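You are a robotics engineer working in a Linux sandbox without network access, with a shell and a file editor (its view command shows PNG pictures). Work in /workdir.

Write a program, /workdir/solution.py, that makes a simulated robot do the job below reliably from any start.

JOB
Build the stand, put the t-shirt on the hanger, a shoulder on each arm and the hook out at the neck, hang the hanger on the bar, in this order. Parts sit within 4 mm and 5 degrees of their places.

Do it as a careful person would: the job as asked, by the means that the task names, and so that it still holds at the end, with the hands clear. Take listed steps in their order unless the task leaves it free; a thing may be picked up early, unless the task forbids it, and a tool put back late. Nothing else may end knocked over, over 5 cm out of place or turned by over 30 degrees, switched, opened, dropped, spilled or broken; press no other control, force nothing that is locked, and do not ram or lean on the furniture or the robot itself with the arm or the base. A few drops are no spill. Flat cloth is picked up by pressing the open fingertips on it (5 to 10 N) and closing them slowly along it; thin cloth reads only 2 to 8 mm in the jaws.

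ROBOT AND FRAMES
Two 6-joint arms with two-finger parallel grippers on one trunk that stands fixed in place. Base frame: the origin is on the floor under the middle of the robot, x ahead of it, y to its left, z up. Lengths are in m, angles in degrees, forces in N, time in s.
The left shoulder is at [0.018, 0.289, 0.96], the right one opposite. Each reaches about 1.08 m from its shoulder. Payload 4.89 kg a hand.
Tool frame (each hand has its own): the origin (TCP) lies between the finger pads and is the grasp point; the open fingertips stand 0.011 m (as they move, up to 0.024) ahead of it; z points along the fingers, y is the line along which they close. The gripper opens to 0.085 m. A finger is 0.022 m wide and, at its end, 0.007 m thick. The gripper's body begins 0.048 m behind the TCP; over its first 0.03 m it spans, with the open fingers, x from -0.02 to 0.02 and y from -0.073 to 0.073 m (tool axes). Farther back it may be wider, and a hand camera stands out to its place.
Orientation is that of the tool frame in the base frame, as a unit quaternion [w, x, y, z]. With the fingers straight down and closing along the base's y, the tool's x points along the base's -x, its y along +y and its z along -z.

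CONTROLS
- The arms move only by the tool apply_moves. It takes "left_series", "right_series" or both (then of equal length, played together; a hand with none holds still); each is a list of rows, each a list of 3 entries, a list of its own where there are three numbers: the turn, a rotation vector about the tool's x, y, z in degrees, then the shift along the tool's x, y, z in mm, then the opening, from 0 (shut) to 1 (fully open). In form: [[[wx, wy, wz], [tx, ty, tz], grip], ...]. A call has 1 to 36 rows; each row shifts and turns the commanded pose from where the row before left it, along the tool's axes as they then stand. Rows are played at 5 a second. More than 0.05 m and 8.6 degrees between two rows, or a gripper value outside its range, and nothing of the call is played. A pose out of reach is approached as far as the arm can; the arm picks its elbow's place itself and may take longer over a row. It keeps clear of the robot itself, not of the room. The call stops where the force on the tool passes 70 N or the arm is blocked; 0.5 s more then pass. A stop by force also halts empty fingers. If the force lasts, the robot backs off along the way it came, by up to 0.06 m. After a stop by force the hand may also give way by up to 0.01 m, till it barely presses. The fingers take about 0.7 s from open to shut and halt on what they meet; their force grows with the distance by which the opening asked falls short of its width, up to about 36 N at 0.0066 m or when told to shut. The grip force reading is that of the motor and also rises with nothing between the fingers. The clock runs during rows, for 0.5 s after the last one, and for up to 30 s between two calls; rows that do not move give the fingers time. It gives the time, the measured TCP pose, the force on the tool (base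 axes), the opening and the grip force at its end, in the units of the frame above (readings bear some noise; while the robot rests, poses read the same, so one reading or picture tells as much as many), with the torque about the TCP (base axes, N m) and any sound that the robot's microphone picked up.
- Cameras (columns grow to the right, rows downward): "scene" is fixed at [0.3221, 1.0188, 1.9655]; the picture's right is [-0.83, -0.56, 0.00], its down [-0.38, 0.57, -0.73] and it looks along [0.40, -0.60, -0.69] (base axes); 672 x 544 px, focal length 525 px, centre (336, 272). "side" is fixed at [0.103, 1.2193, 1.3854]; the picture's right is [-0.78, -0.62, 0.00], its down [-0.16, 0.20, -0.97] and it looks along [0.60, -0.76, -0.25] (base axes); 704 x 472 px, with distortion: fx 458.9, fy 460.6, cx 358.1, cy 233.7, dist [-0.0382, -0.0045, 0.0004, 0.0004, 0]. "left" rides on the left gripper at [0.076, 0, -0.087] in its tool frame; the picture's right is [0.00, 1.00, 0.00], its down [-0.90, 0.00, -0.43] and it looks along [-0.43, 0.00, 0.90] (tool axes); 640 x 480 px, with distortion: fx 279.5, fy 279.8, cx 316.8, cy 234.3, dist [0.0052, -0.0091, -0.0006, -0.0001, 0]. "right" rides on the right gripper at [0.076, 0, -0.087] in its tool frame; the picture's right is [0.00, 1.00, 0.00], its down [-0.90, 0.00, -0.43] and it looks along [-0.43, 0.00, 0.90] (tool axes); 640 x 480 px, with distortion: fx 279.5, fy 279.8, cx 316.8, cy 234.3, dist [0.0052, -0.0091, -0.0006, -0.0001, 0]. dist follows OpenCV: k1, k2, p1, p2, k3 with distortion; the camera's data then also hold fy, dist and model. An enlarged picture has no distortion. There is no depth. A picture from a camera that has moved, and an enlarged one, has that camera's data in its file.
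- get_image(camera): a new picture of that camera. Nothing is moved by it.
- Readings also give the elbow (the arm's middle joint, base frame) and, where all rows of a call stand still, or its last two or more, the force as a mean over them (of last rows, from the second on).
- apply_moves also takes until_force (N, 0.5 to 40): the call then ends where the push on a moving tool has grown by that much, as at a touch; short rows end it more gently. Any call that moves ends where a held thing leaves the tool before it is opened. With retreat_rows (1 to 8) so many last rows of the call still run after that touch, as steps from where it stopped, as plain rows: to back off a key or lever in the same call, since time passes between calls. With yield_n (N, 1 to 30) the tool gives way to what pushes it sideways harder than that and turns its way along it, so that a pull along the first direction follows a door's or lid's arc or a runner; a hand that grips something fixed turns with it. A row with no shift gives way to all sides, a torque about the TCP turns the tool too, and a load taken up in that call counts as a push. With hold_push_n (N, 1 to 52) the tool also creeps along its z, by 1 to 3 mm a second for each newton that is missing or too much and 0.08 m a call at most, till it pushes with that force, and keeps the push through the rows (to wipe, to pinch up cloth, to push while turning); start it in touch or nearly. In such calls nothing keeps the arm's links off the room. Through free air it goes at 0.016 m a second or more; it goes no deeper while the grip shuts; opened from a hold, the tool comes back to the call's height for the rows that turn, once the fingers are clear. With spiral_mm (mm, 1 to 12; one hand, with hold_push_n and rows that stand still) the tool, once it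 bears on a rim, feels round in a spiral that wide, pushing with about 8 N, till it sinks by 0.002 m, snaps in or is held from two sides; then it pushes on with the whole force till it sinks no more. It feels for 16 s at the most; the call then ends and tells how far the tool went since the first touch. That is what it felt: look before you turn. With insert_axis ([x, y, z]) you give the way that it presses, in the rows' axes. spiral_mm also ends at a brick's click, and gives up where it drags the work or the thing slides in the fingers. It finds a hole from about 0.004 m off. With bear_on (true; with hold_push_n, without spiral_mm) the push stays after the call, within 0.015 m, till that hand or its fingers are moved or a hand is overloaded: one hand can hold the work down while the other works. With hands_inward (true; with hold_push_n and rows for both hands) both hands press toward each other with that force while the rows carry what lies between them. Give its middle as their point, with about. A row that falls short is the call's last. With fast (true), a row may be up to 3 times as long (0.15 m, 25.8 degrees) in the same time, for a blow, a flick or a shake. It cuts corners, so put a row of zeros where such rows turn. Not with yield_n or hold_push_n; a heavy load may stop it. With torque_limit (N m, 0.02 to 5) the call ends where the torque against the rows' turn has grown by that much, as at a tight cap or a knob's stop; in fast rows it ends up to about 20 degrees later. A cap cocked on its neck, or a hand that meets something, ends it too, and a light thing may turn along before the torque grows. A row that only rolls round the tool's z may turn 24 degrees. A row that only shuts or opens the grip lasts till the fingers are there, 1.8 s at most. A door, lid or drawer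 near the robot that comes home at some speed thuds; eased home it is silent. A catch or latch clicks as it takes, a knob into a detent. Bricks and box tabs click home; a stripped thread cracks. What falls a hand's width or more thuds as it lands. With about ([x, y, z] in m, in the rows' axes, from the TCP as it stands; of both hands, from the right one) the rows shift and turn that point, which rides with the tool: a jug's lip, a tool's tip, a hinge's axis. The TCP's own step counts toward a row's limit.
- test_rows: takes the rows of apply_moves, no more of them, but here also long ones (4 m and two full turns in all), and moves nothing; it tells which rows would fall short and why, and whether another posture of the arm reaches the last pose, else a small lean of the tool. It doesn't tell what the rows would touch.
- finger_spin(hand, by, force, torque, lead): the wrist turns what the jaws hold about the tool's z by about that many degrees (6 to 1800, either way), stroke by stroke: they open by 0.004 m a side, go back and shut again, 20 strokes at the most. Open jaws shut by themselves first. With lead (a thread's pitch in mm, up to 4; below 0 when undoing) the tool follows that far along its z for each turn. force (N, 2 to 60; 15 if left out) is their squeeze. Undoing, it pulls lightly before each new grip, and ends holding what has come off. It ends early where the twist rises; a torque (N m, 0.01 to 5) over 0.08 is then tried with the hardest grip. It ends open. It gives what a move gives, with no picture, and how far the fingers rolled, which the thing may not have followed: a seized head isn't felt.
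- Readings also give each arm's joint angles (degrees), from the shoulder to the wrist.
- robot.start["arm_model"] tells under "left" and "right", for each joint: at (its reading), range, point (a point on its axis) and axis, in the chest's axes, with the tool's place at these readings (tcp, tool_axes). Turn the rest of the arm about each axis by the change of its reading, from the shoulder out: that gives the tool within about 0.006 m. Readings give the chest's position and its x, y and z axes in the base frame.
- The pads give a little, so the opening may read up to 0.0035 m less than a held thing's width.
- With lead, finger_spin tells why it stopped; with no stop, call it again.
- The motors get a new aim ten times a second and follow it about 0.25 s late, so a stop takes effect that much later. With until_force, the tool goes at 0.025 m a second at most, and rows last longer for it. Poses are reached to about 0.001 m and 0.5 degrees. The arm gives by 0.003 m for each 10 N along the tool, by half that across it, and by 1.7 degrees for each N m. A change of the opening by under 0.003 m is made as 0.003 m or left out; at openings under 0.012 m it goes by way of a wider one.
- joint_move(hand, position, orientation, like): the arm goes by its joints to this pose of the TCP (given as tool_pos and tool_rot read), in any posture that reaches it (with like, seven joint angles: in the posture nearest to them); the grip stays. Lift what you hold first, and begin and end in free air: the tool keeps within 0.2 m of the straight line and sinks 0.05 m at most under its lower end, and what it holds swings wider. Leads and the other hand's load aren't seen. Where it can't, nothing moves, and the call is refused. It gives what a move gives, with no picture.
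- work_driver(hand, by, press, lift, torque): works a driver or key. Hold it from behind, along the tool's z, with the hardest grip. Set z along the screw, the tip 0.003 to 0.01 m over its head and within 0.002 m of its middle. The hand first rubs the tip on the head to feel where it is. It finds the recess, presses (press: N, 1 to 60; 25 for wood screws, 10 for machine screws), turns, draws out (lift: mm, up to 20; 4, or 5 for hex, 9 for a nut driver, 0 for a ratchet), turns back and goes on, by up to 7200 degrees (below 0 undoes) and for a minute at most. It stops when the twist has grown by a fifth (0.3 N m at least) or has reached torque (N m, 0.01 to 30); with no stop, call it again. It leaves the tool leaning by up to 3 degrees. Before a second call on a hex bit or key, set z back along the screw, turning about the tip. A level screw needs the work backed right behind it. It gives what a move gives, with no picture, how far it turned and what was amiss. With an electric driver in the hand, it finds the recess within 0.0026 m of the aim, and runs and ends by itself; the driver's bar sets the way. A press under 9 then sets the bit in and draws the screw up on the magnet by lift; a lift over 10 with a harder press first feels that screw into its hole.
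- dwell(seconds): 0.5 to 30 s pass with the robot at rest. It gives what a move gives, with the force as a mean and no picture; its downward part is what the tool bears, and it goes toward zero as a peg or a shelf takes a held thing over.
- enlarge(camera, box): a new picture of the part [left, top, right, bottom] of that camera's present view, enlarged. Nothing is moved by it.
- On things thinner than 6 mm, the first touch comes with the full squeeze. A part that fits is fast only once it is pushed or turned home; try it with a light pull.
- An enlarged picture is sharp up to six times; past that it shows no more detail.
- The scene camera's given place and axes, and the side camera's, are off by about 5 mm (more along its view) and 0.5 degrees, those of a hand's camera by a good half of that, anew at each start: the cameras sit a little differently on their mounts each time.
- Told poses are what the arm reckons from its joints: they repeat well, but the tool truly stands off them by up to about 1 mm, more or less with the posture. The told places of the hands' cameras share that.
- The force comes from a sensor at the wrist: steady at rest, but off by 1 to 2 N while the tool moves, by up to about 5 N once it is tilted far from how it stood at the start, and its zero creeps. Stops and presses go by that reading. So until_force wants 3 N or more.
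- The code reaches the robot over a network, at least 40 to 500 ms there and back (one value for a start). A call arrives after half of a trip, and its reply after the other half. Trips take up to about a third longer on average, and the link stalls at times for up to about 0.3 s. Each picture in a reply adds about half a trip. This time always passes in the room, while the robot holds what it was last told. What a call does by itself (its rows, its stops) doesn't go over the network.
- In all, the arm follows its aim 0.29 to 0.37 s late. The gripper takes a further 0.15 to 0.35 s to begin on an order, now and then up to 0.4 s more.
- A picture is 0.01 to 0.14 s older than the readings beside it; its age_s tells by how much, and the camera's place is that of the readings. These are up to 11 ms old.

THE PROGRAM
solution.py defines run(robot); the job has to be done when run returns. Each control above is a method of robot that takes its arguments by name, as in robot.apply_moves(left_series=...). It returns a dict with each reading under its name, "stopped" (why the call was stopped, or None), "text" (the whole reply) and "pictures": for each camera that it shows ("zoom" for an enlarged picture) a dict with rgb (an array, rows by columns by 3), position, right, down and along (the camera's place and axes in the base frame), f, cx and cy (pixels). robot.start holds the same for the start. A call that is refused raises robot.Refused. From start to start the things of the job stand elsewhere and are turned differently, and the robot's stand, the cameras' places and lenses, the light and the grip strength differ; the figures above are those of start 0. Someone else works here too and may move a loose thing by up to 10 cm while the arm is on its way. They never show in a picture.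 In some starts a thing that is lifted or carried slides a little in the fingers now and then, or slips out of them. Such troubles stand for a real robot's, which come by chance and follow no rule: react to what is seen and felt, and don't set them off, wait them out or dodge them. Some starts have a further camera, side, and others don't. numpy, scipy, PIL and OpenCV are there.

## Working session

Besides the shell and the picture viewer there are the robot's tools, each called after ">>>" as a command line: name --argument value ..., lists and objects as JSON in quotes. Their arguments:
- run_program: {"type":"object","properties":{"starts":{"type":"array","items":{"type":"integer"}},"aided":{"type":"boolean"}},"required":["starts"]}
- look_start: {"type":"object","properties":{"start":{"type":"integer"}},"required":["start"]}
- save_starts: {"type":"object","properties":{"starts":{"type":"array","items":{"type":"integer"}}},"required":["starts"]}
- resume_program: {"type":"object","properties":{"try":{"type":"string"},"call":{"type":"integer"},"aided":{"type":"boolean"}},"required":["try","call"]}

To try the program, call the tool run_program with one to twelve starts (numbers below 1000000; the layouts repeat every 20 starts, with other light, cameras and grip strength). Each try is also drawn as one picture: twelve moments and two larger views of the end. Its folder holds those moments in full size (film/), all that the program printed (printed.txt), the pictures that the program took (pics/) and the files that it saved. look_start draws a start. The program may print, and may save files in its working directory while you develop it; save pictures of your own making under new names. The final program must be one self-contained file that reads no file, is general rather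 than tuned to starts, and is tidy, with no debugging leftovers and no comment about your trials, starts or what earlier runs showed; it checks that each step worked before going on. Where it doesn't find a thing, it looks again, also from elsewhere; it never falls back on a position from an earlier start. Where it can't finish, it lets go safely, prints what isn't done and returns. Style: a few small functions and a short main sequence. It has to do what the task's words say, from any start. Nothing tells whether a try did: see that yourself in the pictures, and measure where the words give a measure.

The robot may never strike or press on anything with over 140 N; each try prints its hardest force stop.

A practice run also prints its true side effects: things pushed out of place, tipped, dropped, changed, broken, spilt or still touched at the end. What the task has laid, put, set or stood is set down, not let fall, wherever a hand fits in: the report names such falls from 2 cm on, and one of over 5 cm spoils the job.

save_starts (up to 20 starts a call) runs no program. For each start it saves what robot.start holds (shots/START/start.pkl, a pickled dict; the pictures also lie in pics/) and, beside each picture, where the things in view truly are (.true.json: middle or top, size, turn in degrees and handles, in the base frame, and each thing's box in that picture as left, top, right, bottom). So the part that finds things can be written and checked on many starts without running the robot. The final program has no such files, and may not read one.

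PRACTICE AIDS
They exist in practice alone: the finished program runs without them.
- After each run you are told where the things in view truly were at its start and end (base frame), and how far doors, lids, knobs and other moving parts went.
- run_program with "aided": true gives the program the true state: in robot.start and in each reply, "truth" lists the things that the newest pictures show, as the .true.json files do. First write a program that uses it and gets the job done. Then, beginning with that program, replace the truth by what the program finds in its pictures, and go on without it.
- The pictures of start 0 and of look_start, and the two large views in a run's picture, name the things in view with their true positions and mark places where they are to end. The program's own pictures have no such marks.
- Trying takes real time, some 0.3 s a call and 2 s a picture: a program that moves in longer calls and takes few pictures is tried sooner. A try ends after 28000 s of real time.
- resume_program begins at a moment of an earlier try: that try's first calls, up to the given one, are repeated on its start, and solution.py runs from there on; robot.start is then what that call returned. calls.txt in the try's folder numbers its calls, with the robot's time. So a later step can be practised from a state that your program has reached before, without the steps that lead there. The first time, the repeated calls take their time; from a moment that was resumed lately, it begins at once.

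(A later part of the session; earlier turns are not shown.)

```bash
cd /workdir && cat src/k_hanger.py
```

```text
# ---------------------------------------------------------------- putting the shirt on the hanger

HOOK_BACK = np.array([-0.022, 0, 0.042])
FIRST_ARM = [rod(a, b, 0.0025) for line in (np.linspace([-0.168, 0, -0.1215], [-0.03, 0, -0.1215], 3),
                                            np.linspace([-0.17, 0, -0.087], [-0.048, 0, -0.037], 3)) for a, b in zip(line, line[1:])]
STRETCH_GIVE = 0.0006  # how far the two hands together give for each N between them
BARE_WIRE = 0.052  # how much of each arm shows in the neck of a shirt that sits evenly


def stem_grip(lean=0):
    """The pads are a little wider than the stem is long, so they sit on it askew."""
    along = turn(X, -lean) @ -Y
    return frame(0 * Z, turn(Y, -5)) @ aim(0.001 * Z - 0.006 * along, along, Z)


def stem_grips(rig, part):
    """(ease, pose, grip); the jaws may come down a little turned, and then turn the hanger to that pose."""
    room = Room(rig, 'left', gap=0.03, without=[part])
    for lean, twist in product(range(0, 41, 2), (5, 2, 8, -1, 11, -4, 14)):
        P, G = part.pose @ frame(0 * Z, turn(Y, twist)), stem_grip(lean)
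        q = joints_for('left', shifted(P @ G, 0.09 * Z))
        yield min(3.5 * room.ease(P @ G, shifted(P @ G, 0.09 * Z)), 0 if q is None else (q[2] - 12) / 12), P, G


def fetch_hanger(rig, attempt):
    """Takes the hanger by its stem in the left hand; returns where it lay and the grip."""
    if all(part.kind != 'hanger' for part in rig.loose):
        raise Failed('the hanger is not in sight')
    known = next(part for part in rig.loose if part.kind == 'hanger')
    spot = placed(known.pose, [0.03 * attempt, 0, -0.04])
    pic = look_at(rig, 'left', spot, 0.6, from_above('left', spot, 0.36))
    guesses = hangers(TopView([pic], spot, (0.3, 0.36), 0.003)) + [known]
    score, P = max((edge_fit(pic, guess.pose, SOLIDS['hanger'], [0.02 * X, 0.02 * Y], [6 * Z]) for guess in guesses), key=lambda fit: fit[0])
    rig.loose[rig.loose.index(known)] = part = Part('hanger', P)
    ease, *plan = easiest(stem_grips(rig, part))
    if score < 0.3 or not ease:
        raise Failed('the hanger is not to be had where it was seen')
    pick(rig, 'left', part, *plan)
    return plan


def put_hanger_back(rig, P, G):
    travel(rig, 'left', shifted(P @ G, 0.09 * Z))
    rig.go('left', P @ G, step=0.005, options=dict(until_force=12))
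    let_go(rig, 'left', 0.08 * Z)
    rig.loose.append(Part('hanger', P))


def square_grip(rig):
    """Leans the hook and the first arm's tip on the table, which turns the hanger till it stands square to the fingers."""
    rig.held['left'] = Part('hanger', np.linalg.inv(stem_grip()))
    T = holding(rig, 'left', frame([bench(rig)[0, 3], 0.6, TABLE + 0.026], turn(Z, 135) @ turn(X, 90) @ turn(X + Z, 25)))
    travel(rig, 'left', shifted(T, 0.08 * Z))
    rig.go('left', [T, T, shifted(T, 0.04 * Z)], step=0.01)


def measure_hanger(rig):
    """Finds, from the side, how far the hanger is tipped in the left hand."""
    H = held_pose(rig, 'left')
    x, y, z = H[:3, :3].T
    score, H = edge_fit(rig.picture('right'), H, FIRST_ARM, [0.002 * y], [12 * x, 16 * z])
    if score > 0.5:
        rig.held['left'] = Part('hanger', np.linalg.inv(rig.pose('left')) @ H)


def holding(rig, hand, H):
    return H @ np.linalg.inv(rig.held[hand].pose)


def tension(rig):
    """How hard the collar pulls at the hanger."""
    return np.linalg.norm(rig.force('left')[:2])


def lead(rig, stances, **how):
    """Moves the hanger and the right hand through pairs of poses, and goes on after a stop if its force has passed.

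    Returns how many of the pairs were reached."""
    corners = np.array([(held_pose(rig, 'left'), rig.pose('right'))] + stances)[..., :3, 3].reshape(-1, 6)
    reached, pinched = 0, has_cloth(rig, 'right')
    for _ in range(3):
        hanger, right = zip(*stances[reached:])
        if not rig.move(left=[holding(rig, 'left', H) for H in hanger], right=list(right), **how):
            return len(stances)
        if not holds(rig, 'left'):
            raise Failed('the hanger slipped')
        away = np.linalg.norm(corners - np.r_[held_pose(rig, 'left')[:3, 3], rig.pose('right')[:3, 3]], axis=1)
        reached = np.argmin(away[:-1] + away[1:] - np.linalg.norm(np.diff(corners, axis=0), axis=1))
        if tension(rig) > 25 or pinched != has_cloth(rig, 'right'):
            break
    return reached


def level_hanger(rig, x, y, z, yaw):
    """The hanger lying level with its first tip at a point of the bench, pointing along `yaw`."""
    return bench(rig) @ frame([x, y, z], turn(Z, yaw + 180) @ turn(X, 90)) @ frame([0.184, 0, 0.104])


def raised_hanger(rig):
    return level_hanger(rig, 0.1, 0.27, 0.075, 76)


def stance(H, x, z, above, yaw, lean=52):
    """The hanger's pose, and the right hand's over its point (x, z), at `yaw` to the way in which the first arm points."""
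    return H, tool(placed(H, [x, above, z]), yaw_of(-H[:3, 0]) + yaw, lean)


def thread_way(rig, y=0.047, z=0.044):
    """The first arm enters the neck at (y, z) and goes on into the sleeve; the collar is drawn taut along the second."""
    T, H = collar_up(rig), raised_hanger(rig)
    return [(level_hanger(rig, -0.05, 0.12, 0.05, 60), T),
            (level_hanger(rig, -0.05, y - 0.012, z, 33), T),
            (level_hanger(rig, 0.015, y, z, 36), T),
            (level_hanger(rig, 0.036, 0.066, z + 0.002, 43), shifted(T, (z - 0.038) * Z)),
            (level_hanger(rig, 0.055, 0.09, 0.046, 50), shifted(T, [0.012, 0, 0.012])),
            stance(level_hanger(rig, 0.07, 0.16, 0.042, 65), -0.03, -0.13, 0.04, 28),
            stance(level_hanger(rig, 0.068, 0.26, 0.042, 78), 0.06, -0.125, 0.036, 18),
            stance(H, 0.11, -0.118, 0.033, 15), stance(H, 0.16, -0.118, 0.033, 8), stance(H, 0.162, -0.16, 0.027, -15)]


def stretch(rig, attempt):
    """Carries the taut collar round the end of the second arm, on a circle about the stem so that no finger touches the wire."""
    H, radius = raised_hanger(rig), 0.265 - 0.003 * attempt - STRETCH_GIVE * tension(rig)
    first = yaw_of((np.linalg.inv(H) @ rig.pose('right'))[::2, 3])
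    way = [stance(H, *(radius - 0.003 * max(angle + 21, 0)) * heading(angle)[:2], 0.014 + 0.004 * attempt, -87.6 - angle)
           for angle in np.linspace(min(first, -22), -11, 10)]
    return has_cloth(rig, 'right') and lead(rig, way + [stance(H, 0.17, -0.03, 0.02, -75)], step=0.018, swing=7) >= len(way) - 1


def thread(rig):
    """Gets both of the hanger's arms in through the neck; if they don't go in, draws it out again and says no."""
    travel(rig, 'left', holding(rig, 'left', thread_way(rig)[0][0]))
    for way in (thread_way(rig), thread_way(rig, 0.051, 0.052), thread_way(rig, 0.043, 0.034)):
        measure_hanger(rig)
        reached = lead(rig, way, step=0.02)
        if reached == len(way) and tension(rig) > 7 and any(stretch(rig, attempt) for attempt in range(4)):
            return True
        lead(rig, way[reached::-1], step=0.03)
        if not has_cloth(rig, 'right'):
            break
    return False


def lift_shirt(rig):
    """Lifts the hanger with the collar held beside its stem, and dips the first arm so that the sleeve slides out along it."""
    H = raised_hanger(rig)
    beside = np.linalg.inv(H) @ stance(H, 0.06, -0.025, 0.028, -10, 63)[1]
    lifts = (H[:3, 3] + [-0.03, -0.07, 0.16], 75, 33), ([0.49, 0, 1.1], 85, 60), ([0.48, 0.02, 1.26], 88, 60), ([0.48, 0.03, 1.26], 88, 8)
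    poses = [H] + [frame(p, turn(Z, yaw + 180) @ turn(X, 90) @ turn(Z, dip)) for p, yaw, dip in lifts]
    stances = [stance(H, 0.14, -0.03, 0.03, -70)] + [(P, P @ beside) for P in poses]
    for way, step in ((stances[:2], 0.02), (stances[2:-1], 0.045), (stances[-1:], 0.045)):
        if rest := way[lead(rig, way, step=step):]:
            rig.jaws('right', 0.2, 1)
            if lead(rig, rest, step=step) < len(rest):
                raise Failed('the shirt is caught')
    rig.jaws('right', 0.2, 1)
    rig.go('right', rig.pose('right') @ frame(-0.08 * Z), step=0.03)


def pass_hanger(rig):
    """Passes the dressed hanger to the right hand, which takes the hook's back between its flat pads."""
    way = [held_pose(rig, 'left'), frame([0.52, 0.04, 1.3], turn(Z, -40) @ turn(X, 58)), frame([bench(rig)[0, 3], 0, 1.3], turn(Z, 20) @ turn(X, 50))]
    along = turn(Y, 20) @ X
    T = way[-1] @ aim(HOOK_BACK - 0.011 * along, along, -Z)
    rig.move(step=0.048, swing=8.5, left=[holding(rig, 'left', H) for H in way],
             right=[tool([0.46, -0.22, 1.36], 70, 60), tool([0.48, -0.25, 1.33], 35, 65), shifted(T @ frame(-0.07 * Z), [0, -0.03, 0.02])])
    retry(rig, lambda rig, attempt: take_over(rig, 'right', T @ frame((0, 0.012, -0.012)[attempt] * Y)), 3)
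    let_go(rig, 'left', -0.1 * rig.pose('left')[:3, 2])


def measure_hook(rig):
    """Finds how the hanger has slid and turned in the right hand."""
    P = held_pose(rig, 'right') @ frame(HOOK_BACK)
    x, y, z = P[:3, :3].T
    hook = [(a - HOOK_BACK, b - HOOK_BACK, r) for a, b, r in SOLIDS['hanger'][-9:]]
    score, P = edge_fit(zoom_on(rig, 'left', placed(P, 0.02 * X), 0.14), P, hook, [0.005 * x, 0.006 * z], [15 * y])
    if score > 0.3:
        rig.held['right'] = Part('hanger', np.linalg.inv(rig.pose('right')) @ P @ frame(-HOOK_BACK))


def neck_offset(pic, H):
    """How far toward the second arm the neck sits, judged by the bare stretch of the first."""
    down, along = np.mgrid[-10:10, -88:89] / 500
    wire = np.interp(abs(along), *np.transpose(HANGER_ARM[:4])) - 0.04 * abs(along)
    covered = ndimage.binary_opening(cloth_on(pic, placed(H, np.stack([along, 0 * along, wire - down], -1)))[0], np.ones((7, 3)))[11]
    if not (covered[:10].any() and covered[-10:].any()):
        raise Failed('the shirt does not sit on both arms of the hanger')
    return BARE_WIRE + along[0, covered & (along[0] <= 0)].max()


def sleeve_edge(pic, H):
    """How far out the cloth reaches just under the first arm."""
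    z, x = np.mgrid[-82:-68, -120:-40] / 500
    return x[0, np.argmax(np.r_[cloth_on(pic, placed(H, np.stack([x, 0 * x, z], -1)))[0].mean(0)[:-1], 1] > 0.6)]


def centre_shirt(rig):
    """Holds the hanger upright and draws the near sleeve out till the neck sits evenly round the hook."""
    H = frame([bench(rig)[0, 3], -0.17, 1.45], turn(Z, -5))
    view = sighting(H[:3, 3] - 0.06 * Z, 0.33, -65, 86, 0, 25)
    rig.move(right=holding(rig, 'right', H), left=view, step=0.048, swing=8.5, rest=2, grips={'left': 1})
    for pulls in range(5):
        measure_hook(rig)
        H, pic = held_pose(rig, 'right'), rig.picture('left')
        off = neck_offset(pic, H)
        if off < 0.018 or pulls == 4:
            break
        T = H @ tool([sleeve_edge(pic, H) + 0.02, 0, -0.152], -38, 88)
        rig.go('left', [shifted(T @ frame(-0.13 * Z), 0.06 * Y), T @ frame(-0.09 * Z), T], step=0.04)
        rig.jaws('left', 0, 1)
        way = [H @ tool([-0.21 - out, 0, z], -38, 88) for out, z in ((0, -0.15), (off, -0.12))]
        rig.go('left', way, step=0.005, options=dict(until_force=7))
        rig.jaws('left', 1, 1)
        rig.go('left', [shifted(rig.pose('left') @ frame(-0.06 * Z), 0.06 * Y), view], step=0.048)


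def dress_hanger(rig):
    for attempt in range(3):
        if all(part.kind != 'hanger' for part in rig.loose):
            survey(rig, 2 - attempt)
            continue
        retry(rig, open_neck, 3)
        rest = retry(rig, fetch_hanger, 4)
        square_grip(rig)
        if thread(rig):
            break
        put_hanger_back(rig, *rest)
        let_go(rig, 'right', [0, -0.08, 0.1])
    else:
        raise Failed('the hanger does not go into the shirt')
    lift_shirt(rig)
    pass_hanger(rig)
    centre_shirt(rig)


# ---------------------------------------------------------------- hanging it up

def hanging_way(P):
    """The hanger's poses as its hook goes over a point of the bar."""
    return [P @ frame(0 * Z, turn(Y, -tilt)) @ frame(-np.array([x, 0, z])) for x, z, tilt in
            ((0.3, 0, 0), (0.06, 0.02, 10), (0.018, 0.025, 10), (0.006, 0.04, 10), (0.002, 0.054, 6), (-0.001, 0.0625, 0))]


def hang_up(rig):
    B = retry(rig, lambda rig, attempt: measure_rail(rig), 2)
    park(rig, 'left')
    room = Room(rig, 'right', load=NOTHING, without=['bar'])
    spots = (B @ frame(-off * Y, turn(Z, yaw)) for off in np.arange(0, 0.11, 0.02) for yaw in (5, 15, 25))
    way = hanging_way(choose(spots, lambda P: room.ease(*(holding(rig, 'right', H) for H in hanging_way(P))), 'the bar is out of reach'))
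    for poses, step in ((way[:2], 0.025), (way[2:], 0.008)):
        if rig.go('right', [holding(rig, 'right', H) for H in poses], step=step, swing=3, rest=2) or not holds(rig, 'right'):
            raise Failed('the hanger did not get to the bar')
    let_go(rig, 'right', -0.12 * rig.pose('right')[:3, 2])
    shirt = lattice((4, 0, 4), (0.05, 0, 0.05))[:, 0] - 0.32 * Z
    rig.fixed['shirt'] = np.insert(placed(way[-1], shirt).reshape(-1, 3), 3, 0.05, axis=1)
    park(rig, 'right')
    if cloth_on(rig.picture('scene'), placed(way[-1], shirt))[0].mean() < 0.15:
        raise Failed('the shirt is not seen under the bar')
    straighten(rig)


# ---------------------------------------------------------------- the job

def empty_hands(rig):
    """Lowers whatever the hands hold to the table and lets go of it."""
    for hand in HANDS[::-1]:
        if holds(rig, hand) and rig.held[hand].kind == 'hanger':
            T = bench(rig) @ tool([0.08, 0.15 * SIDE[hand], 0.35], 0, 15)
            travel(rig, hand, T)
            rig.go(hand, shifted(T, -0.32 * Z), step=0.005, options=dict(until_force=5))
        elif holds(rig, hand):
            set_down(rig, hand)
        let_go(rig, hand, -0.06 * rig.pose(hand)[:3, 2])
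        park(rig, hand)


def run(robot):
    rig = Rig(robot)
    to_do = {'build the stand': build_stand, 'put the shirt on the hanger': dress_hanger, 'hang the hanger on the bar': hang_up}
    try:
        for name, step in list(to_do.items()):
            step(rig)
            del to_do[name]
        print('the job is done')
    except Failed as trouble:
        print(f'{trouble}; not done: {", ".join(to_do)}')
        with suppress(Failed):
            empty_hands(rig)
```

```bash
cd /workdir && cat exp/dev.py exp/as2.py exp/sh18.py; echo ------; cat dev/fake.py dev/patch.py
```

```text
import time, json
np.set_printoptions(precision=4, suppress=True, linewidth=200)
def truth(rig,name): return [t for t in rig.now.get('truth',[]) if t['name']==name]
def note(rig,m):
    with open('log.txt','a') as f: f.write(f"[{time.strftime('%H:%M:%S')} t={rig.now['clock']}] {m}\n")
def keep(rig,name,pic):
    cv2.imwrite(name+'.png',np.ascontiguousarray(pic['rgb'][...,::-1]))
    d={k:(np.asarray(v).tolist() if not isinstance(v,str) else v) for k,v in pic.items() if k not in ('rgb','clear')}
    d['tools']=[rig.pose(h).tolist() for h in HANDS]; d['truth']=rig.now.get('truth'); d['gaps']=[rig.gap(h) for h in HANDS]; d['held']=rig.held['left'] and rig.held['left'].pose.tolist()
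    json.dump(d,open(name+'.json','w'))
def layout(rig):
    b=[t for t in rig.robot.start['truth'] if t['name']=='rail base'][0]['centre']
    L=[(.857,.092),(.846,-.191),(.882,-.073),(.856,.036),(.903,.053),(.908,-.017),(.947,-.068),(.906,-.087),(.899,-.039),(.915,-.058),(.913,-.038),(.901,-.022),(.888,.003),(.927,-.067),(.897,.083),(.926,-.033),(.915,.01),(.91,-.022),(.916,-.052),(.939,-.061)]
    return int(np.argmin(np.linalg.norm(np.array(L)-b[:2],axis=1)))
EDGE=[.464,.468,.568,.528,.52,.524,.568,.552,.528,.572,.508,.528,.536,.56,.524,.524,.512,.524,.512,.57]
def looking(target, distance, yaw, lean, roll=0, up=0):
    """tool pose whose camera has the target `up` degrees above its axis"""
    T=tool([0,0,0],yaw,lean,roll); a=np.radians(25.5+up)
    T[:3,3]=np.array(target)-T[:3,:3]@(LENS+distance*np.array([-np.sin(a),0,np.cos(a)]))
    return T
NAMES={'joiner':'tube joiner','hook':'side hook','head':'post head','knob':'end knob','tube':'steel tube','bar':'top bar','hanger':'hanger'}
MID={'joiner':[0,0,.038],'hook':[.025,0,.0115],'head':[0,0,.036],'knob':[0,0,.016],'tube':[0,0,.1675],'bar':[0,0,.008],'hanger':[0,0,-.024]}
import pickle
COUNT=[0]; RIG=[]; FITS=[]
def mm(v,d=0): return ','.join(f'{x:.{d}f}' for x in np.ravel(v)*1000)
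def nearest(rig,kind,T):
    c=placed(T,MID[kind]); ts=truth(rig,NAMES[kind])
    if not ts: return 'unseen'
    t=min(ts,key=lambda t:np.linalg.norm(c-t['centre'])); return f"[{mm(c-t['centre'])}] y{t['yaw']:.0f} t{t['tilt']}"
_ef=edge_fit
def edge_fit(pic,T,solids,shifts,turns=(),trust=0.01):
    pics=[pic]; s,R=_ef(pic,T,solids,shifts,turns,trust); rig=RIG[0]; COUNT[0]+=1
    if 'DRY' not in globals(): pickle.dump(dict(pics=[{**{k:v for k,v in p.items() if k not in('rgb','clear')},'png':cv2.imencode('.jpg',p['rgb'],[1,96])[1]} for p in pics],T=T,solids=solids,shifts=shifts,turns=turns,R=R,score=s,truth=rig.now.get('truth'),
            tools=[rig.pose(h) for h in HANDS],held={h:p and (p.kind,p.pose) for h,p in rig.held.items()}),open(f'fit{COUNT[0]:03d}.pkl','wb'))
    FITS.append((f'#{COUNT[0]}:' if not FITS else '')+f'{s*100:.0f}')
    if len(solids)==4 and len(turns): note(rig,f"  hook yaw {yaw_of(R[:3,0]):.1f} want {yaw_of(T[:3,0]):.1f} {nearest(rig,'hook',R)}")
    return s,R
_note=note
def note(rig,m): _note(rig,m+' '+' '.join(FITS)); FITS.clear()
_cp=compare
def compare(rig,hand,post,joint,end,views=2):
    m,e=_cp(rig,hand,post,joint,end,views); note(rig,f'  mouth [{mm(m-on_post(rig,post,joint.mouth),1)}] end [{mm((e-end)[:3,3],1)}] {angle_between(e,end):.1f}deg'); return m,e
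_in=inspect
def inspect(rig,hand,part):
    r=_in(rig,hand,part)
    if not any(np.linalg.norm(p.middle-part.middle)<0.025 for p in r):
        note(rig,f'  not at its place: {part.kind} {nearest(rig,part.kind,part.pose)} found {len(r)}'); keep(rig,f"miss{rig.now['clock']:.0f}",zoom_on(rig,hand,part.middle,0.9 if part.kind in LONG else 0.18))
    return r
_pk=pick
def pick(rig,hand,part,P,G):
    m=f'pick {hand} {part.kind} {part.score:.2f} err {nearest(rig,part.kind,part.pose)}'
    try: _pk(rig,hand,part,P,G)
    finally: note(rig,m+f' gap {rig.gap(hand)}')
_fi=feel_in
def feel_in(place,depth=0.01,force=4):
    rig=RIG[0]; hs=[]; t0=rig.torque('left')
    def pl(o,**how):
        h=place(o,**how)
        if 'options' in how: hs.append(h)
        return h
    try: return _fi(pl,depth,force)
    finally: note(rig,f"  pecks {mm(hs,1)}"+(f" dT {rig.torque('left')-t0}" if depth==0.007 else ''))
_lg=let_go
def let_go(rig,hand,away=None):
    if rig.held[hand] and (away is None or rig.held[hand].kind=='knob'): FITS.append(f"home z {held_pose(rig,hand)[2,3]:.4f} F {rig.force(hand)}")
    _lg(rig,hand,away)
_mo=mount
def mount(rig,hand,joint):
    _mo(rig,hand,joint)
    if 'truth' in rig.now: rig.picture('scene')
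    note(rig,f'== {hand} {joint.kind} '+nearest(rig,joint.kind,frame(on_post(rig,hand,joint.seat),turn(Z,90*SIDE[hand]))))
_ca=calibrate
def calibrate(rig,hand): _ca(rig,hand); note(rig,f"cal {mm(rig.mounts[hand],1)}")
_tr=travel
def travel(rig,hand,goal,opening=None,rest=0):
    try: _tr(rig,hand,goal,opening,rest)
    except Failed:
        note(rig,f"travel {hand} to {goal[:3,3]} {joints_for(hand,goal)} at {rig.joints(hand)}: {rig.now.get('text','')[:300]!r}"); raise
def print(*a): note(RIG[0],'!! '+' '.join(map(str,a)))
_Rig=Rig
class Rig(_Rig):
    def __init__(s,robot): _Rig.__init__(s,robot); RIG[:]=[s]
    def call(s,name,**a):
        r=_Rig.call(s,name,**a)
        if r.get('stopped') and 'until_force' not in a or 'heard' in r.get('text',''): note(s,f"   stop {str(r.get('stopped'))[:110]} {[l for l in r['text'].splitlines() if 'heard' in l]}")
        return r
def assembly_test(rig):
    try: build_stand(rig)
    except Failed as e: print('GAVE UP',e)
    for h in HANDS: park(rig,h)
    rig.picture('scene'); note(rig,'end '+' '.join(f"{t['name'].split()[-1]}[{mm(t['centre'])}]y{t['yaw']:.0f}t{t['tilt']}" for t in rig.now.get('truth',[]) if t['centre'][2]>1.1 or t['name']=='rail base'))
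def run(robot): assembly_test(Rig(robot))
import os,glob
T0=time.time(); CAP=60*60; TAG=['']
class Late(Exception): pass
def shirt(rig): return (truth(rig,'t-shirt') or [None])[0]
def tell(rig,m):
    s=shirt(rig); h=truth(rig,'hanger'); extra=''; T=rig.pose('right'); hand='left' if rig.held['left'] else 'right'
    if rig.held[hand]:
        H=held_pose(rig,hand); R=H[:3,:3]
        extra=f" tcp [{mm((T[:3,3]-H[:3,3])@R)}] FL {rig.force('left')@R} TL {rig.torque('left')@R}"
        if h: extra+=f" hanger [{mm((h[0]['centre']-placed(H,MID['hanger']))@R)}] tilt {h[0]['tilt']} dyaw {wrap(h[0]['yaw']-yaw_of(-R[:,0])):.0f}"
        if s: extra+=f" neckH [{mm((s['neck']-H[:3,3])@R)}] sl {[mm((c-H[:3,3])@R) for c in np.array(s['own_corners'][2:])]}"
    elif s: extra=f" sl {[mm(c-T[:3,3]) for c in np.array(s['own_corners'])]}"
    with np.printoptions(precision=2): note(rig,f"{TAG[0]}{m} gaps {rig.gap('left')} {rig.gap('right')} F {rig.force('right')} neckR [{s and mm((s['neck']-T[:3,3])@T[:3,:3])}]{extra}")
def moment(rig,name):
    if name in 'cdegil': keep(rig,TAG[0]+name+'_right',rig.picture('right'))
    if name[0] in 'yt': keep(rig,TAG[0]+name+'_left',rig.picture('left'))
    if name[0] in 'kmqys': keep(rig,TAG[0]+name+'_scene',zoom_on(rig,'side' if 'side' in rig.robot.start['pictures'] else 'scene',rig.pose('right')[:3,3]+[0.03,0.05,-0.15],0.8))
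    tell(rig,name)
    if name=='i' and tension(rig)<7 or name=='d' and not 0.0011<rig.gap('right')<=0.0022: TAG[0]+='r'
    if time.time()-T0>CAP: raise Late
_si=sleeve_in
def sleeve_in(pics,near):
    rig=RIG[0]; s=shirt(rig)
    for k,q in enumerate(pics): keep(rig,f'heap{k}',q)
    p=np.array((s or [t for t in rig.robot.start['truth'] if t['name']=='t-shirt'][0])['corners'][0])
    try: tip=_si(pics,near)
    except Exception as e: note(rig,f'sleeve {e!r}'); return p
    note(rig,f'sleeve err [{mm(tip-p)}]')
    return tip
_li=lip_in; SEEN=[]
def lip_in(pic,spots):
    rig=RIG[0]; keep(rig,f"neck{rig.now['clock']:.0f}",pic)
    if 'DRY' in globals(): return 0*spots[:,0]
    s=_li(pic,spots); N=np.array(shirt(rig)['neck'])-NECK_LEVEL; SEEN.append(s); FITS.append(f'({yaw_of(N):.0f},{np.linalg.norm(N[:2])*1000:.0f},{N[2]*1000:.0f})'); return s
_fn=find_neck
def find_neck(rig):
    SEEN.clear(); m=_fn(rig)
    if 'DRY' in globals(): return None if PAR.pop('relay',0) else NECK_LEVEL+0.055*heading(PAR.pop('az',-90))
    N=np.array(shirt(rig)['neck']); az=yaw_of(N-NECK_LEVEL); R=turn(Z,az+122)
    note(rig,f"neck err "+('none' if m is None else f"[{mm((m-N)@R)}]")+f" {np.array(SEEN)[:,np.sum(SEEN,0).argmax()].round(2)}")
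    if m is not None and (abs((m-N)@R)>[0.01,0.006,0.012]).any(): FITS.append('TRUE NECK'); return N
    return m
_mh=measure_hook
def measure_hook(rig):
    a=rig.held['right'].pose; _mh(rig); D=np.linalg.inv(a)@rig.held['right'].pose
    FITS.append(f"measured [{mm(D[:3,3],1)}] {np.degrees(Rotation.from_matrix(D[:3,:3]).as_rotvec())[1]:.1f}")
_no=neck_offset
def neck_offset(pic,H):
    rig=RIG[0]
    if 'DRY' in globals(): return rig.random.choice([0.07,0.07,0])
    keep(rig,f"z{rig.now['clock']:.0f}",dict(pic,H=H)); true=(shirt(rig)['neck']-H[:3,3])@H[:3,0]
    try: r=_no(pic,H)
    except Exception as e: r=0.75*true; FITS.append(repr(e))
    note(rig,f'off {r:.3f} true {true:.3f} edge {sleeve_edge(pic,H):.3f}'); return r
_se=sleeve_edge
def sleeve_edge(pic,H): return RIG[0].random.choice([-0.12,-0.2]) if 'DRY' in globals() else _se(pic,H)
_sq=square_grip
def square_grip(rig): FITS.append(f"lean {np.degrees(np.arcsin(rig.held['left'].pose[2,2])):.0f}"); _sq(rig)
def virtual_stand(rig):
    for h in HANDS: raise_post(rig,h,1.462); rig.fixed[h,'hook']=chain(on_post(rig,h,1.12),on_post(rig,h,1.12)+0.06*SIDE[h]*Y,0.012)
    rig.fixed['bar'] = chain(*(on_post(rig, h, BAR_HEIGHT) for h in HANDS), 0.02)
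def clear_table(rig,edge):
    ts=rig.robot.start['truth']; ys=[t['centre'][1] for t in ts if t['name']=='t-shirt'][0]
    for h in HANDS: park(rig,h)
    for h in HANDS:
        for t in ts:
            c=np.array(t['centre'])
            if t['name'] in ('tube joiner','side hook','post head','end knob') and -0.3<c[1]<ys-0.14 and h==HANDS[int(c[1]<0)]:
                T=tool([c[0],c[1],0.87],wrap(t['yaw'],180) if t['name']=='side hook' else 0)
                rig.go(h,T,grips={h:0.6},step=0.048,swing=8.5); rig.go(h,shifted(T,(max(c[2],0.747)-0.87)*Z),step=0.02); rig.jaws(h,0,1)
                rig.go(h,[T,tool([edge-0.09,c[1],0.87],0)],step=0.048,swing=8.5); rig.jaws(h,0.55,1)
        rig.go(h,tool([0.5,0.5*SIDE[h],1.12],0,20),step=0.048)
VARIANTS={1:{},0:dict(dip=0,pitch=0),4:dict(dip=70),6:dict(dip=45),8:dict(pitch=0),9:dict(pitch=32),13:dict(last=0.053),15:dict(dip=0,pitch=0,tug=0.035),17:dict(dip=70,last=0.07),7:{},14:dict(last=0.053,dip=70),19:dict(dip=45,pitch=32)}
def true_hanger(rig):
    t=(truth(rig,'hanger') or [t for t in rig.robot.start['truth'] if t['name']=='hanger'])[0]
    H=frame(np.r_[t['centre'][:2],HANGER_HEIGHT]+0.024*heading(t['yaw']+90),turn(Z,t['yaw']+180)@turn(X,90))
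    seen=[p for p in rig.loose if p.kind=='hanger']
    if not seen or np.linalg.norm((seen[0].pose-H)[:3,3])>0.015 or angle_between(seen[0].pose,H)>5:
        note(rig,f"hanger seen {[(p.score,(p.pose-H)[:3,3],angle_between(p.pose,H)) for p in seen]}"); rig.loose=[p for p in rig.loose if p.kind!='hanger']+[Part('hanger',H)]
def shirt_test(rig,n):
    PAR.update(VARIANTS.get(n,{})); note(rig,str(VARIANTS.get(n)))
    for h in HANDS: calibrate(rig,h)
    clear_table(rig,EDGE[n]); survey(rig); virtual_stand(rig); rig.loose=[p for p in rig.loose if p.kind=='hanger']
    true_hanger(rig)
    dress(rig); pass_hanger(rig); centre_shirt(rig)
    if 'DRY' in globals(): hang_up(rig,measure_rail(rig))
def run(robot):
    rig=Rig(robot)
    n=layout(rig)
    try: assembly_test(rig) if n not in VARIANTS and 'DRY' not in globals() else shirt_test(rig,n)
    except (Failed,Late) as e: print('GAVE UP',repr(e))
------
"""kinematic dry run of solution.py: python3 dev/fake.py START"""
import sys,pickle,json,glob,numpy as np,os,time
src=open('/workdir/solution.py').read(); G={}; exec(compile(src,'solution.py','exec'),G)
from scipy.spatial.transform import Rotation
os.makedirs('/tmp/fk',exist_ok=True); os.chdir('/tmp/fk')
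if os.path.exists('log.txt'): os.remove('log.txt')
G['keep']=lambda *a: None
if os.path.exists('/workdir/dev/patch.py'): exec(open('/workdir/dev/patch.py').read(),G)
class Fake:
    class Refused(Exception): pass
    def __init__(s,n):
        s.n=n
        s.start=pickle.load(open(f'/workdir/shots/{n}/start.pkl','rb'))
        th={}
        for f in glob.glob(f'/workdir/shots/{n}/pics/*.true.json'):
            for x in json.load(open(f))['things']: th[(x['name'],tuple(x['centre']))]=x
        s.start['truth']=list(th.values()); s.now=dict(s.start); s.now['text']=''
        for t in s.start['truth']:
            if t['name']=='t-shirt': t['neck']=[0.627,0.178,1.085]
        s.T={h:G['Rig'](s).pose(h) for h in ('left','right')}; s.calls=0; s.width={'left':0.002,'right':0.002}
    def apply_moves(s,**a):
        s.calls+=1
        for h in s.T:
            for w,t,g in a.get(h+'_series',[]):
                assert np.linalg.norm(w)<8.6*(3 if a.get('fast') else 1)+1e-6 and np.linalg.norm(t)<50*(3 if a.get('fast') else 1)+1e-6
                s.T[h]=s.T[h]@G['frame'](np.array(t)/1000,Rotation.from_rotvec(np.radians(w)).as_matrix())
                s.now[h+'_finger_gap']=max(s.width[h],g*0.085)
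            if a.get(h+'_series') and a.get('insert_axis'): s.T[h]=s.T[h]@G['frame'](np.array(a['insert_axis'])*G.get('SINK',0.013))
            q=G['joints_for'](h,s.T[h])
            if G['slack'](q)<0: sys.stderr.write(f'{s.n} {h} t={s.now["clock"]} bad {q}\n')
            x,y,z,w=Rotation.from_matrix(s.T[h][:3,:3]).as_quat()
            s.now[h+'_tool_rot']=[w,x,y,z]; s.now[h+'_tool_pos']=list(s.T[h][:3,3])
            if q is not None: s.now[h+'_joint angles']=list(np.insert(q,2,0))
        s.now['clock']=round(s.now['clock']+0.7+0.2*max(len(a.get(h+'_series',[])) for h in s.T),1)
        return dict(s.now)
    def dwell(s,seconds): s.now['clock']+=seconds; return dict(s.now)
    def get_image(s,camera): return dict(s.now,pictures=s.start['pictures'])
    def enlarge(s,camera,box): return dict(s.now,pictures={'zoom':s.start['pictures'][camera]})
np.set_printoptions(precision=3,suppress=True,linewidth=200)
for n in sys.argv[1:]:
    import io,contextlib,traceback
    buf=io.StringIO(); r=Fake(int(n)); t0=time.time()
    try:
        with contextlib.redirect_stdout(buf): G['run'](r)
        print(n,'ok',r.now['clock'],'calls',r.calls,'cpu',round(time.time()-t0),buf.getvalue()[-1400:])
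    except Exception as e:
        print(n,buf.getvalue()[-1400:]); tb=traceback.extract_tb(e.__traceback__); print(" > ".join(f"{f.name}:{f.lineno}" for f in tb[1:]), repr(e)[:200])
NAMES={'joiner':'tube joiner','hook':'side hook','head':'post head','knob':'end knob','tube':'steel tube','bar':'top bar','eye':'top bar','hanger':'hanger'}
def true_parts(th):
    out=[]
    for kind,name in list(NAMES.items())[:6]:
        for t in th:
            if t['name']!=name: continue
            c=np.array(t['centre']); y=t['yaw']
            if kind=='tube': T=frame(c,turn(Z,wrap(y+90,180)))@frame(-0.1675*X,turn(Y,90))
            elif kind=='bar': T=frame(c-0.008*Z,turn(Z,y))
            elif kind=='hook': T=frame([*(c-0.025*heading(y))[:2],TABLE],turn(Z,y))@RESTS[kind][0]
            elif kind=='knob': T=frame([*(c+0.016*heading(y))[:2],TABLE],turn(Z,y+180))@RESTS[kind][0]
            else: T=frame([*c[:2],TABLE])
            out.append(Part(kind,T))
    return out
class _V:
    def __init__(s,*a): s.share={'cloth':np.zeros((9,9))}
    def figure(s,*a): return 0,0
    def peak(s,*a):
        b=[t for t in TH if t['name']=='rail base'][0]; return 1,frame([*b['centre'][:2],0.732],turn(Z,b['yaw']+180))
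    def point(s,p): c=[t for t in TH if t['name']=='t-shirt'][0]['centre']; return np.array([[c[0]+a,c[1]+b,0.732] for a in (-.05,0,.05) for b in (-.06,0,.06)])
TopView=_V
_survey=survey; _inspect=inspect
def survey(rig,attempt=0):
    global TH,small_parts,rods
    TH=rig.robot.start['truth']; parts=rig.loose or true_parts(TH)
    small_parts=lambda v:[p for p in rig.loose or parts if p.kind not in LONG]; rods=lambda v:[p for p in rig.loose or parts if p.kind in LONG]
    _survey(rig,attempt)
def edge_fit(pics,T,*a,**k): return 1,T
class _F: cost=0
def _ls(f,x,**a): r=_F(); r.x=x; return r
class optimize: least_squares=staticmethod(_ls)
def clear_of(*a): return None
_co=close_on
def close_on(rig,hand,kind,T):
    rig.robot.width[hand]=0.0075 if kind=='hook' and abs(rig.pose(hand)[2,2])<0.5 else WIDTH[kind]
    _co(rig,hand,kind,T)
    G=np.linalg.inv(rig.held[hand].pose); print(f'{kind[:2]}{hand[0].upper()}{G[2,3]*1000:.0f}/{np.degrees(np.arccos(np.clip(-G[2,2],-1,1))):.0f}'+('r' if G[2,0]>0.5 else ''),end=' ')
_sd=set_down
def set_down(rig,hand): print('RELAY',end=' '); _sd(rig,hand)
def press_on(*a): return True
DRY=1
def slide_home(rig,hand,place,way): place(way); let_go(rig,hand)
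_tv=views_of
def views_of(rig,hand,point,count):
    r=_tv(rig,hand,point,count); print('v'+'/'.join(f"{yaw_of(point-p['position']):.0f}^{np.degrees(np.arcsin(unit(p['position']-point)[2])):.0f}" for p in r),end=' '); return r
def zoom_on(rig,camera,point,size): return camera in HANDS and camera_at(rig,camera,rig.pose(camera))


def note_hanger(rig,view): pass
if 'tell' in globals():
    import builtins; print=builtins.print
    def tell(rig,m): pass
    def note(rig,m):
        if '!!' in m or 'travel' in m: print(m)
    def keep(*a): pass
    _play=Rig.play
    def _pl(s,paths,*a,**k):
        if 'bar' in s.fixed:
          worst=(1,)
          for i in range(len(next(iter(paths.values())))):
            q={h:joints_for(h,paths[h][i]) if h in paths else s.joints(h) for h in HANDS}
            for h in HANDS:
                if slack(q[h])<0: print('SLACK',h,s.now['clock'],i,q[h]); return _play(s,paths,*a,**k)
            for h in paths:
                r=Room(s,h,load=NOTHING,beside=arm_balls(OTHER[h],q[OTHER[h]],s.gap(OTHER[h]),NOTHING),without=['shirt']+s.loose); c=r.clearances(q[h]).min(1)[1:]
                c[0]=min(c[0],distances(arm_balls(h,q[h],s.gap(h),load_of(s,h)),r.things).min())
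                worst=min(worst,(round(c.min(),3),h,int(c.argmin()),i))
          if worst[0]<0.015: print('CLOSE',float(worst[0]),*worst[1:],end='; ')
        return _play(s,paths,*a,**k)
    Rig.play=_pl
    Rig.force=lambda s,h: np.array([0,0,s.now['clock']*10])
    _mom=moment
    def moment(rig,name): print(f'<{name} {rig.now["clock"]:.0f}>',end=' ')
    def tension(rig): return 15
```

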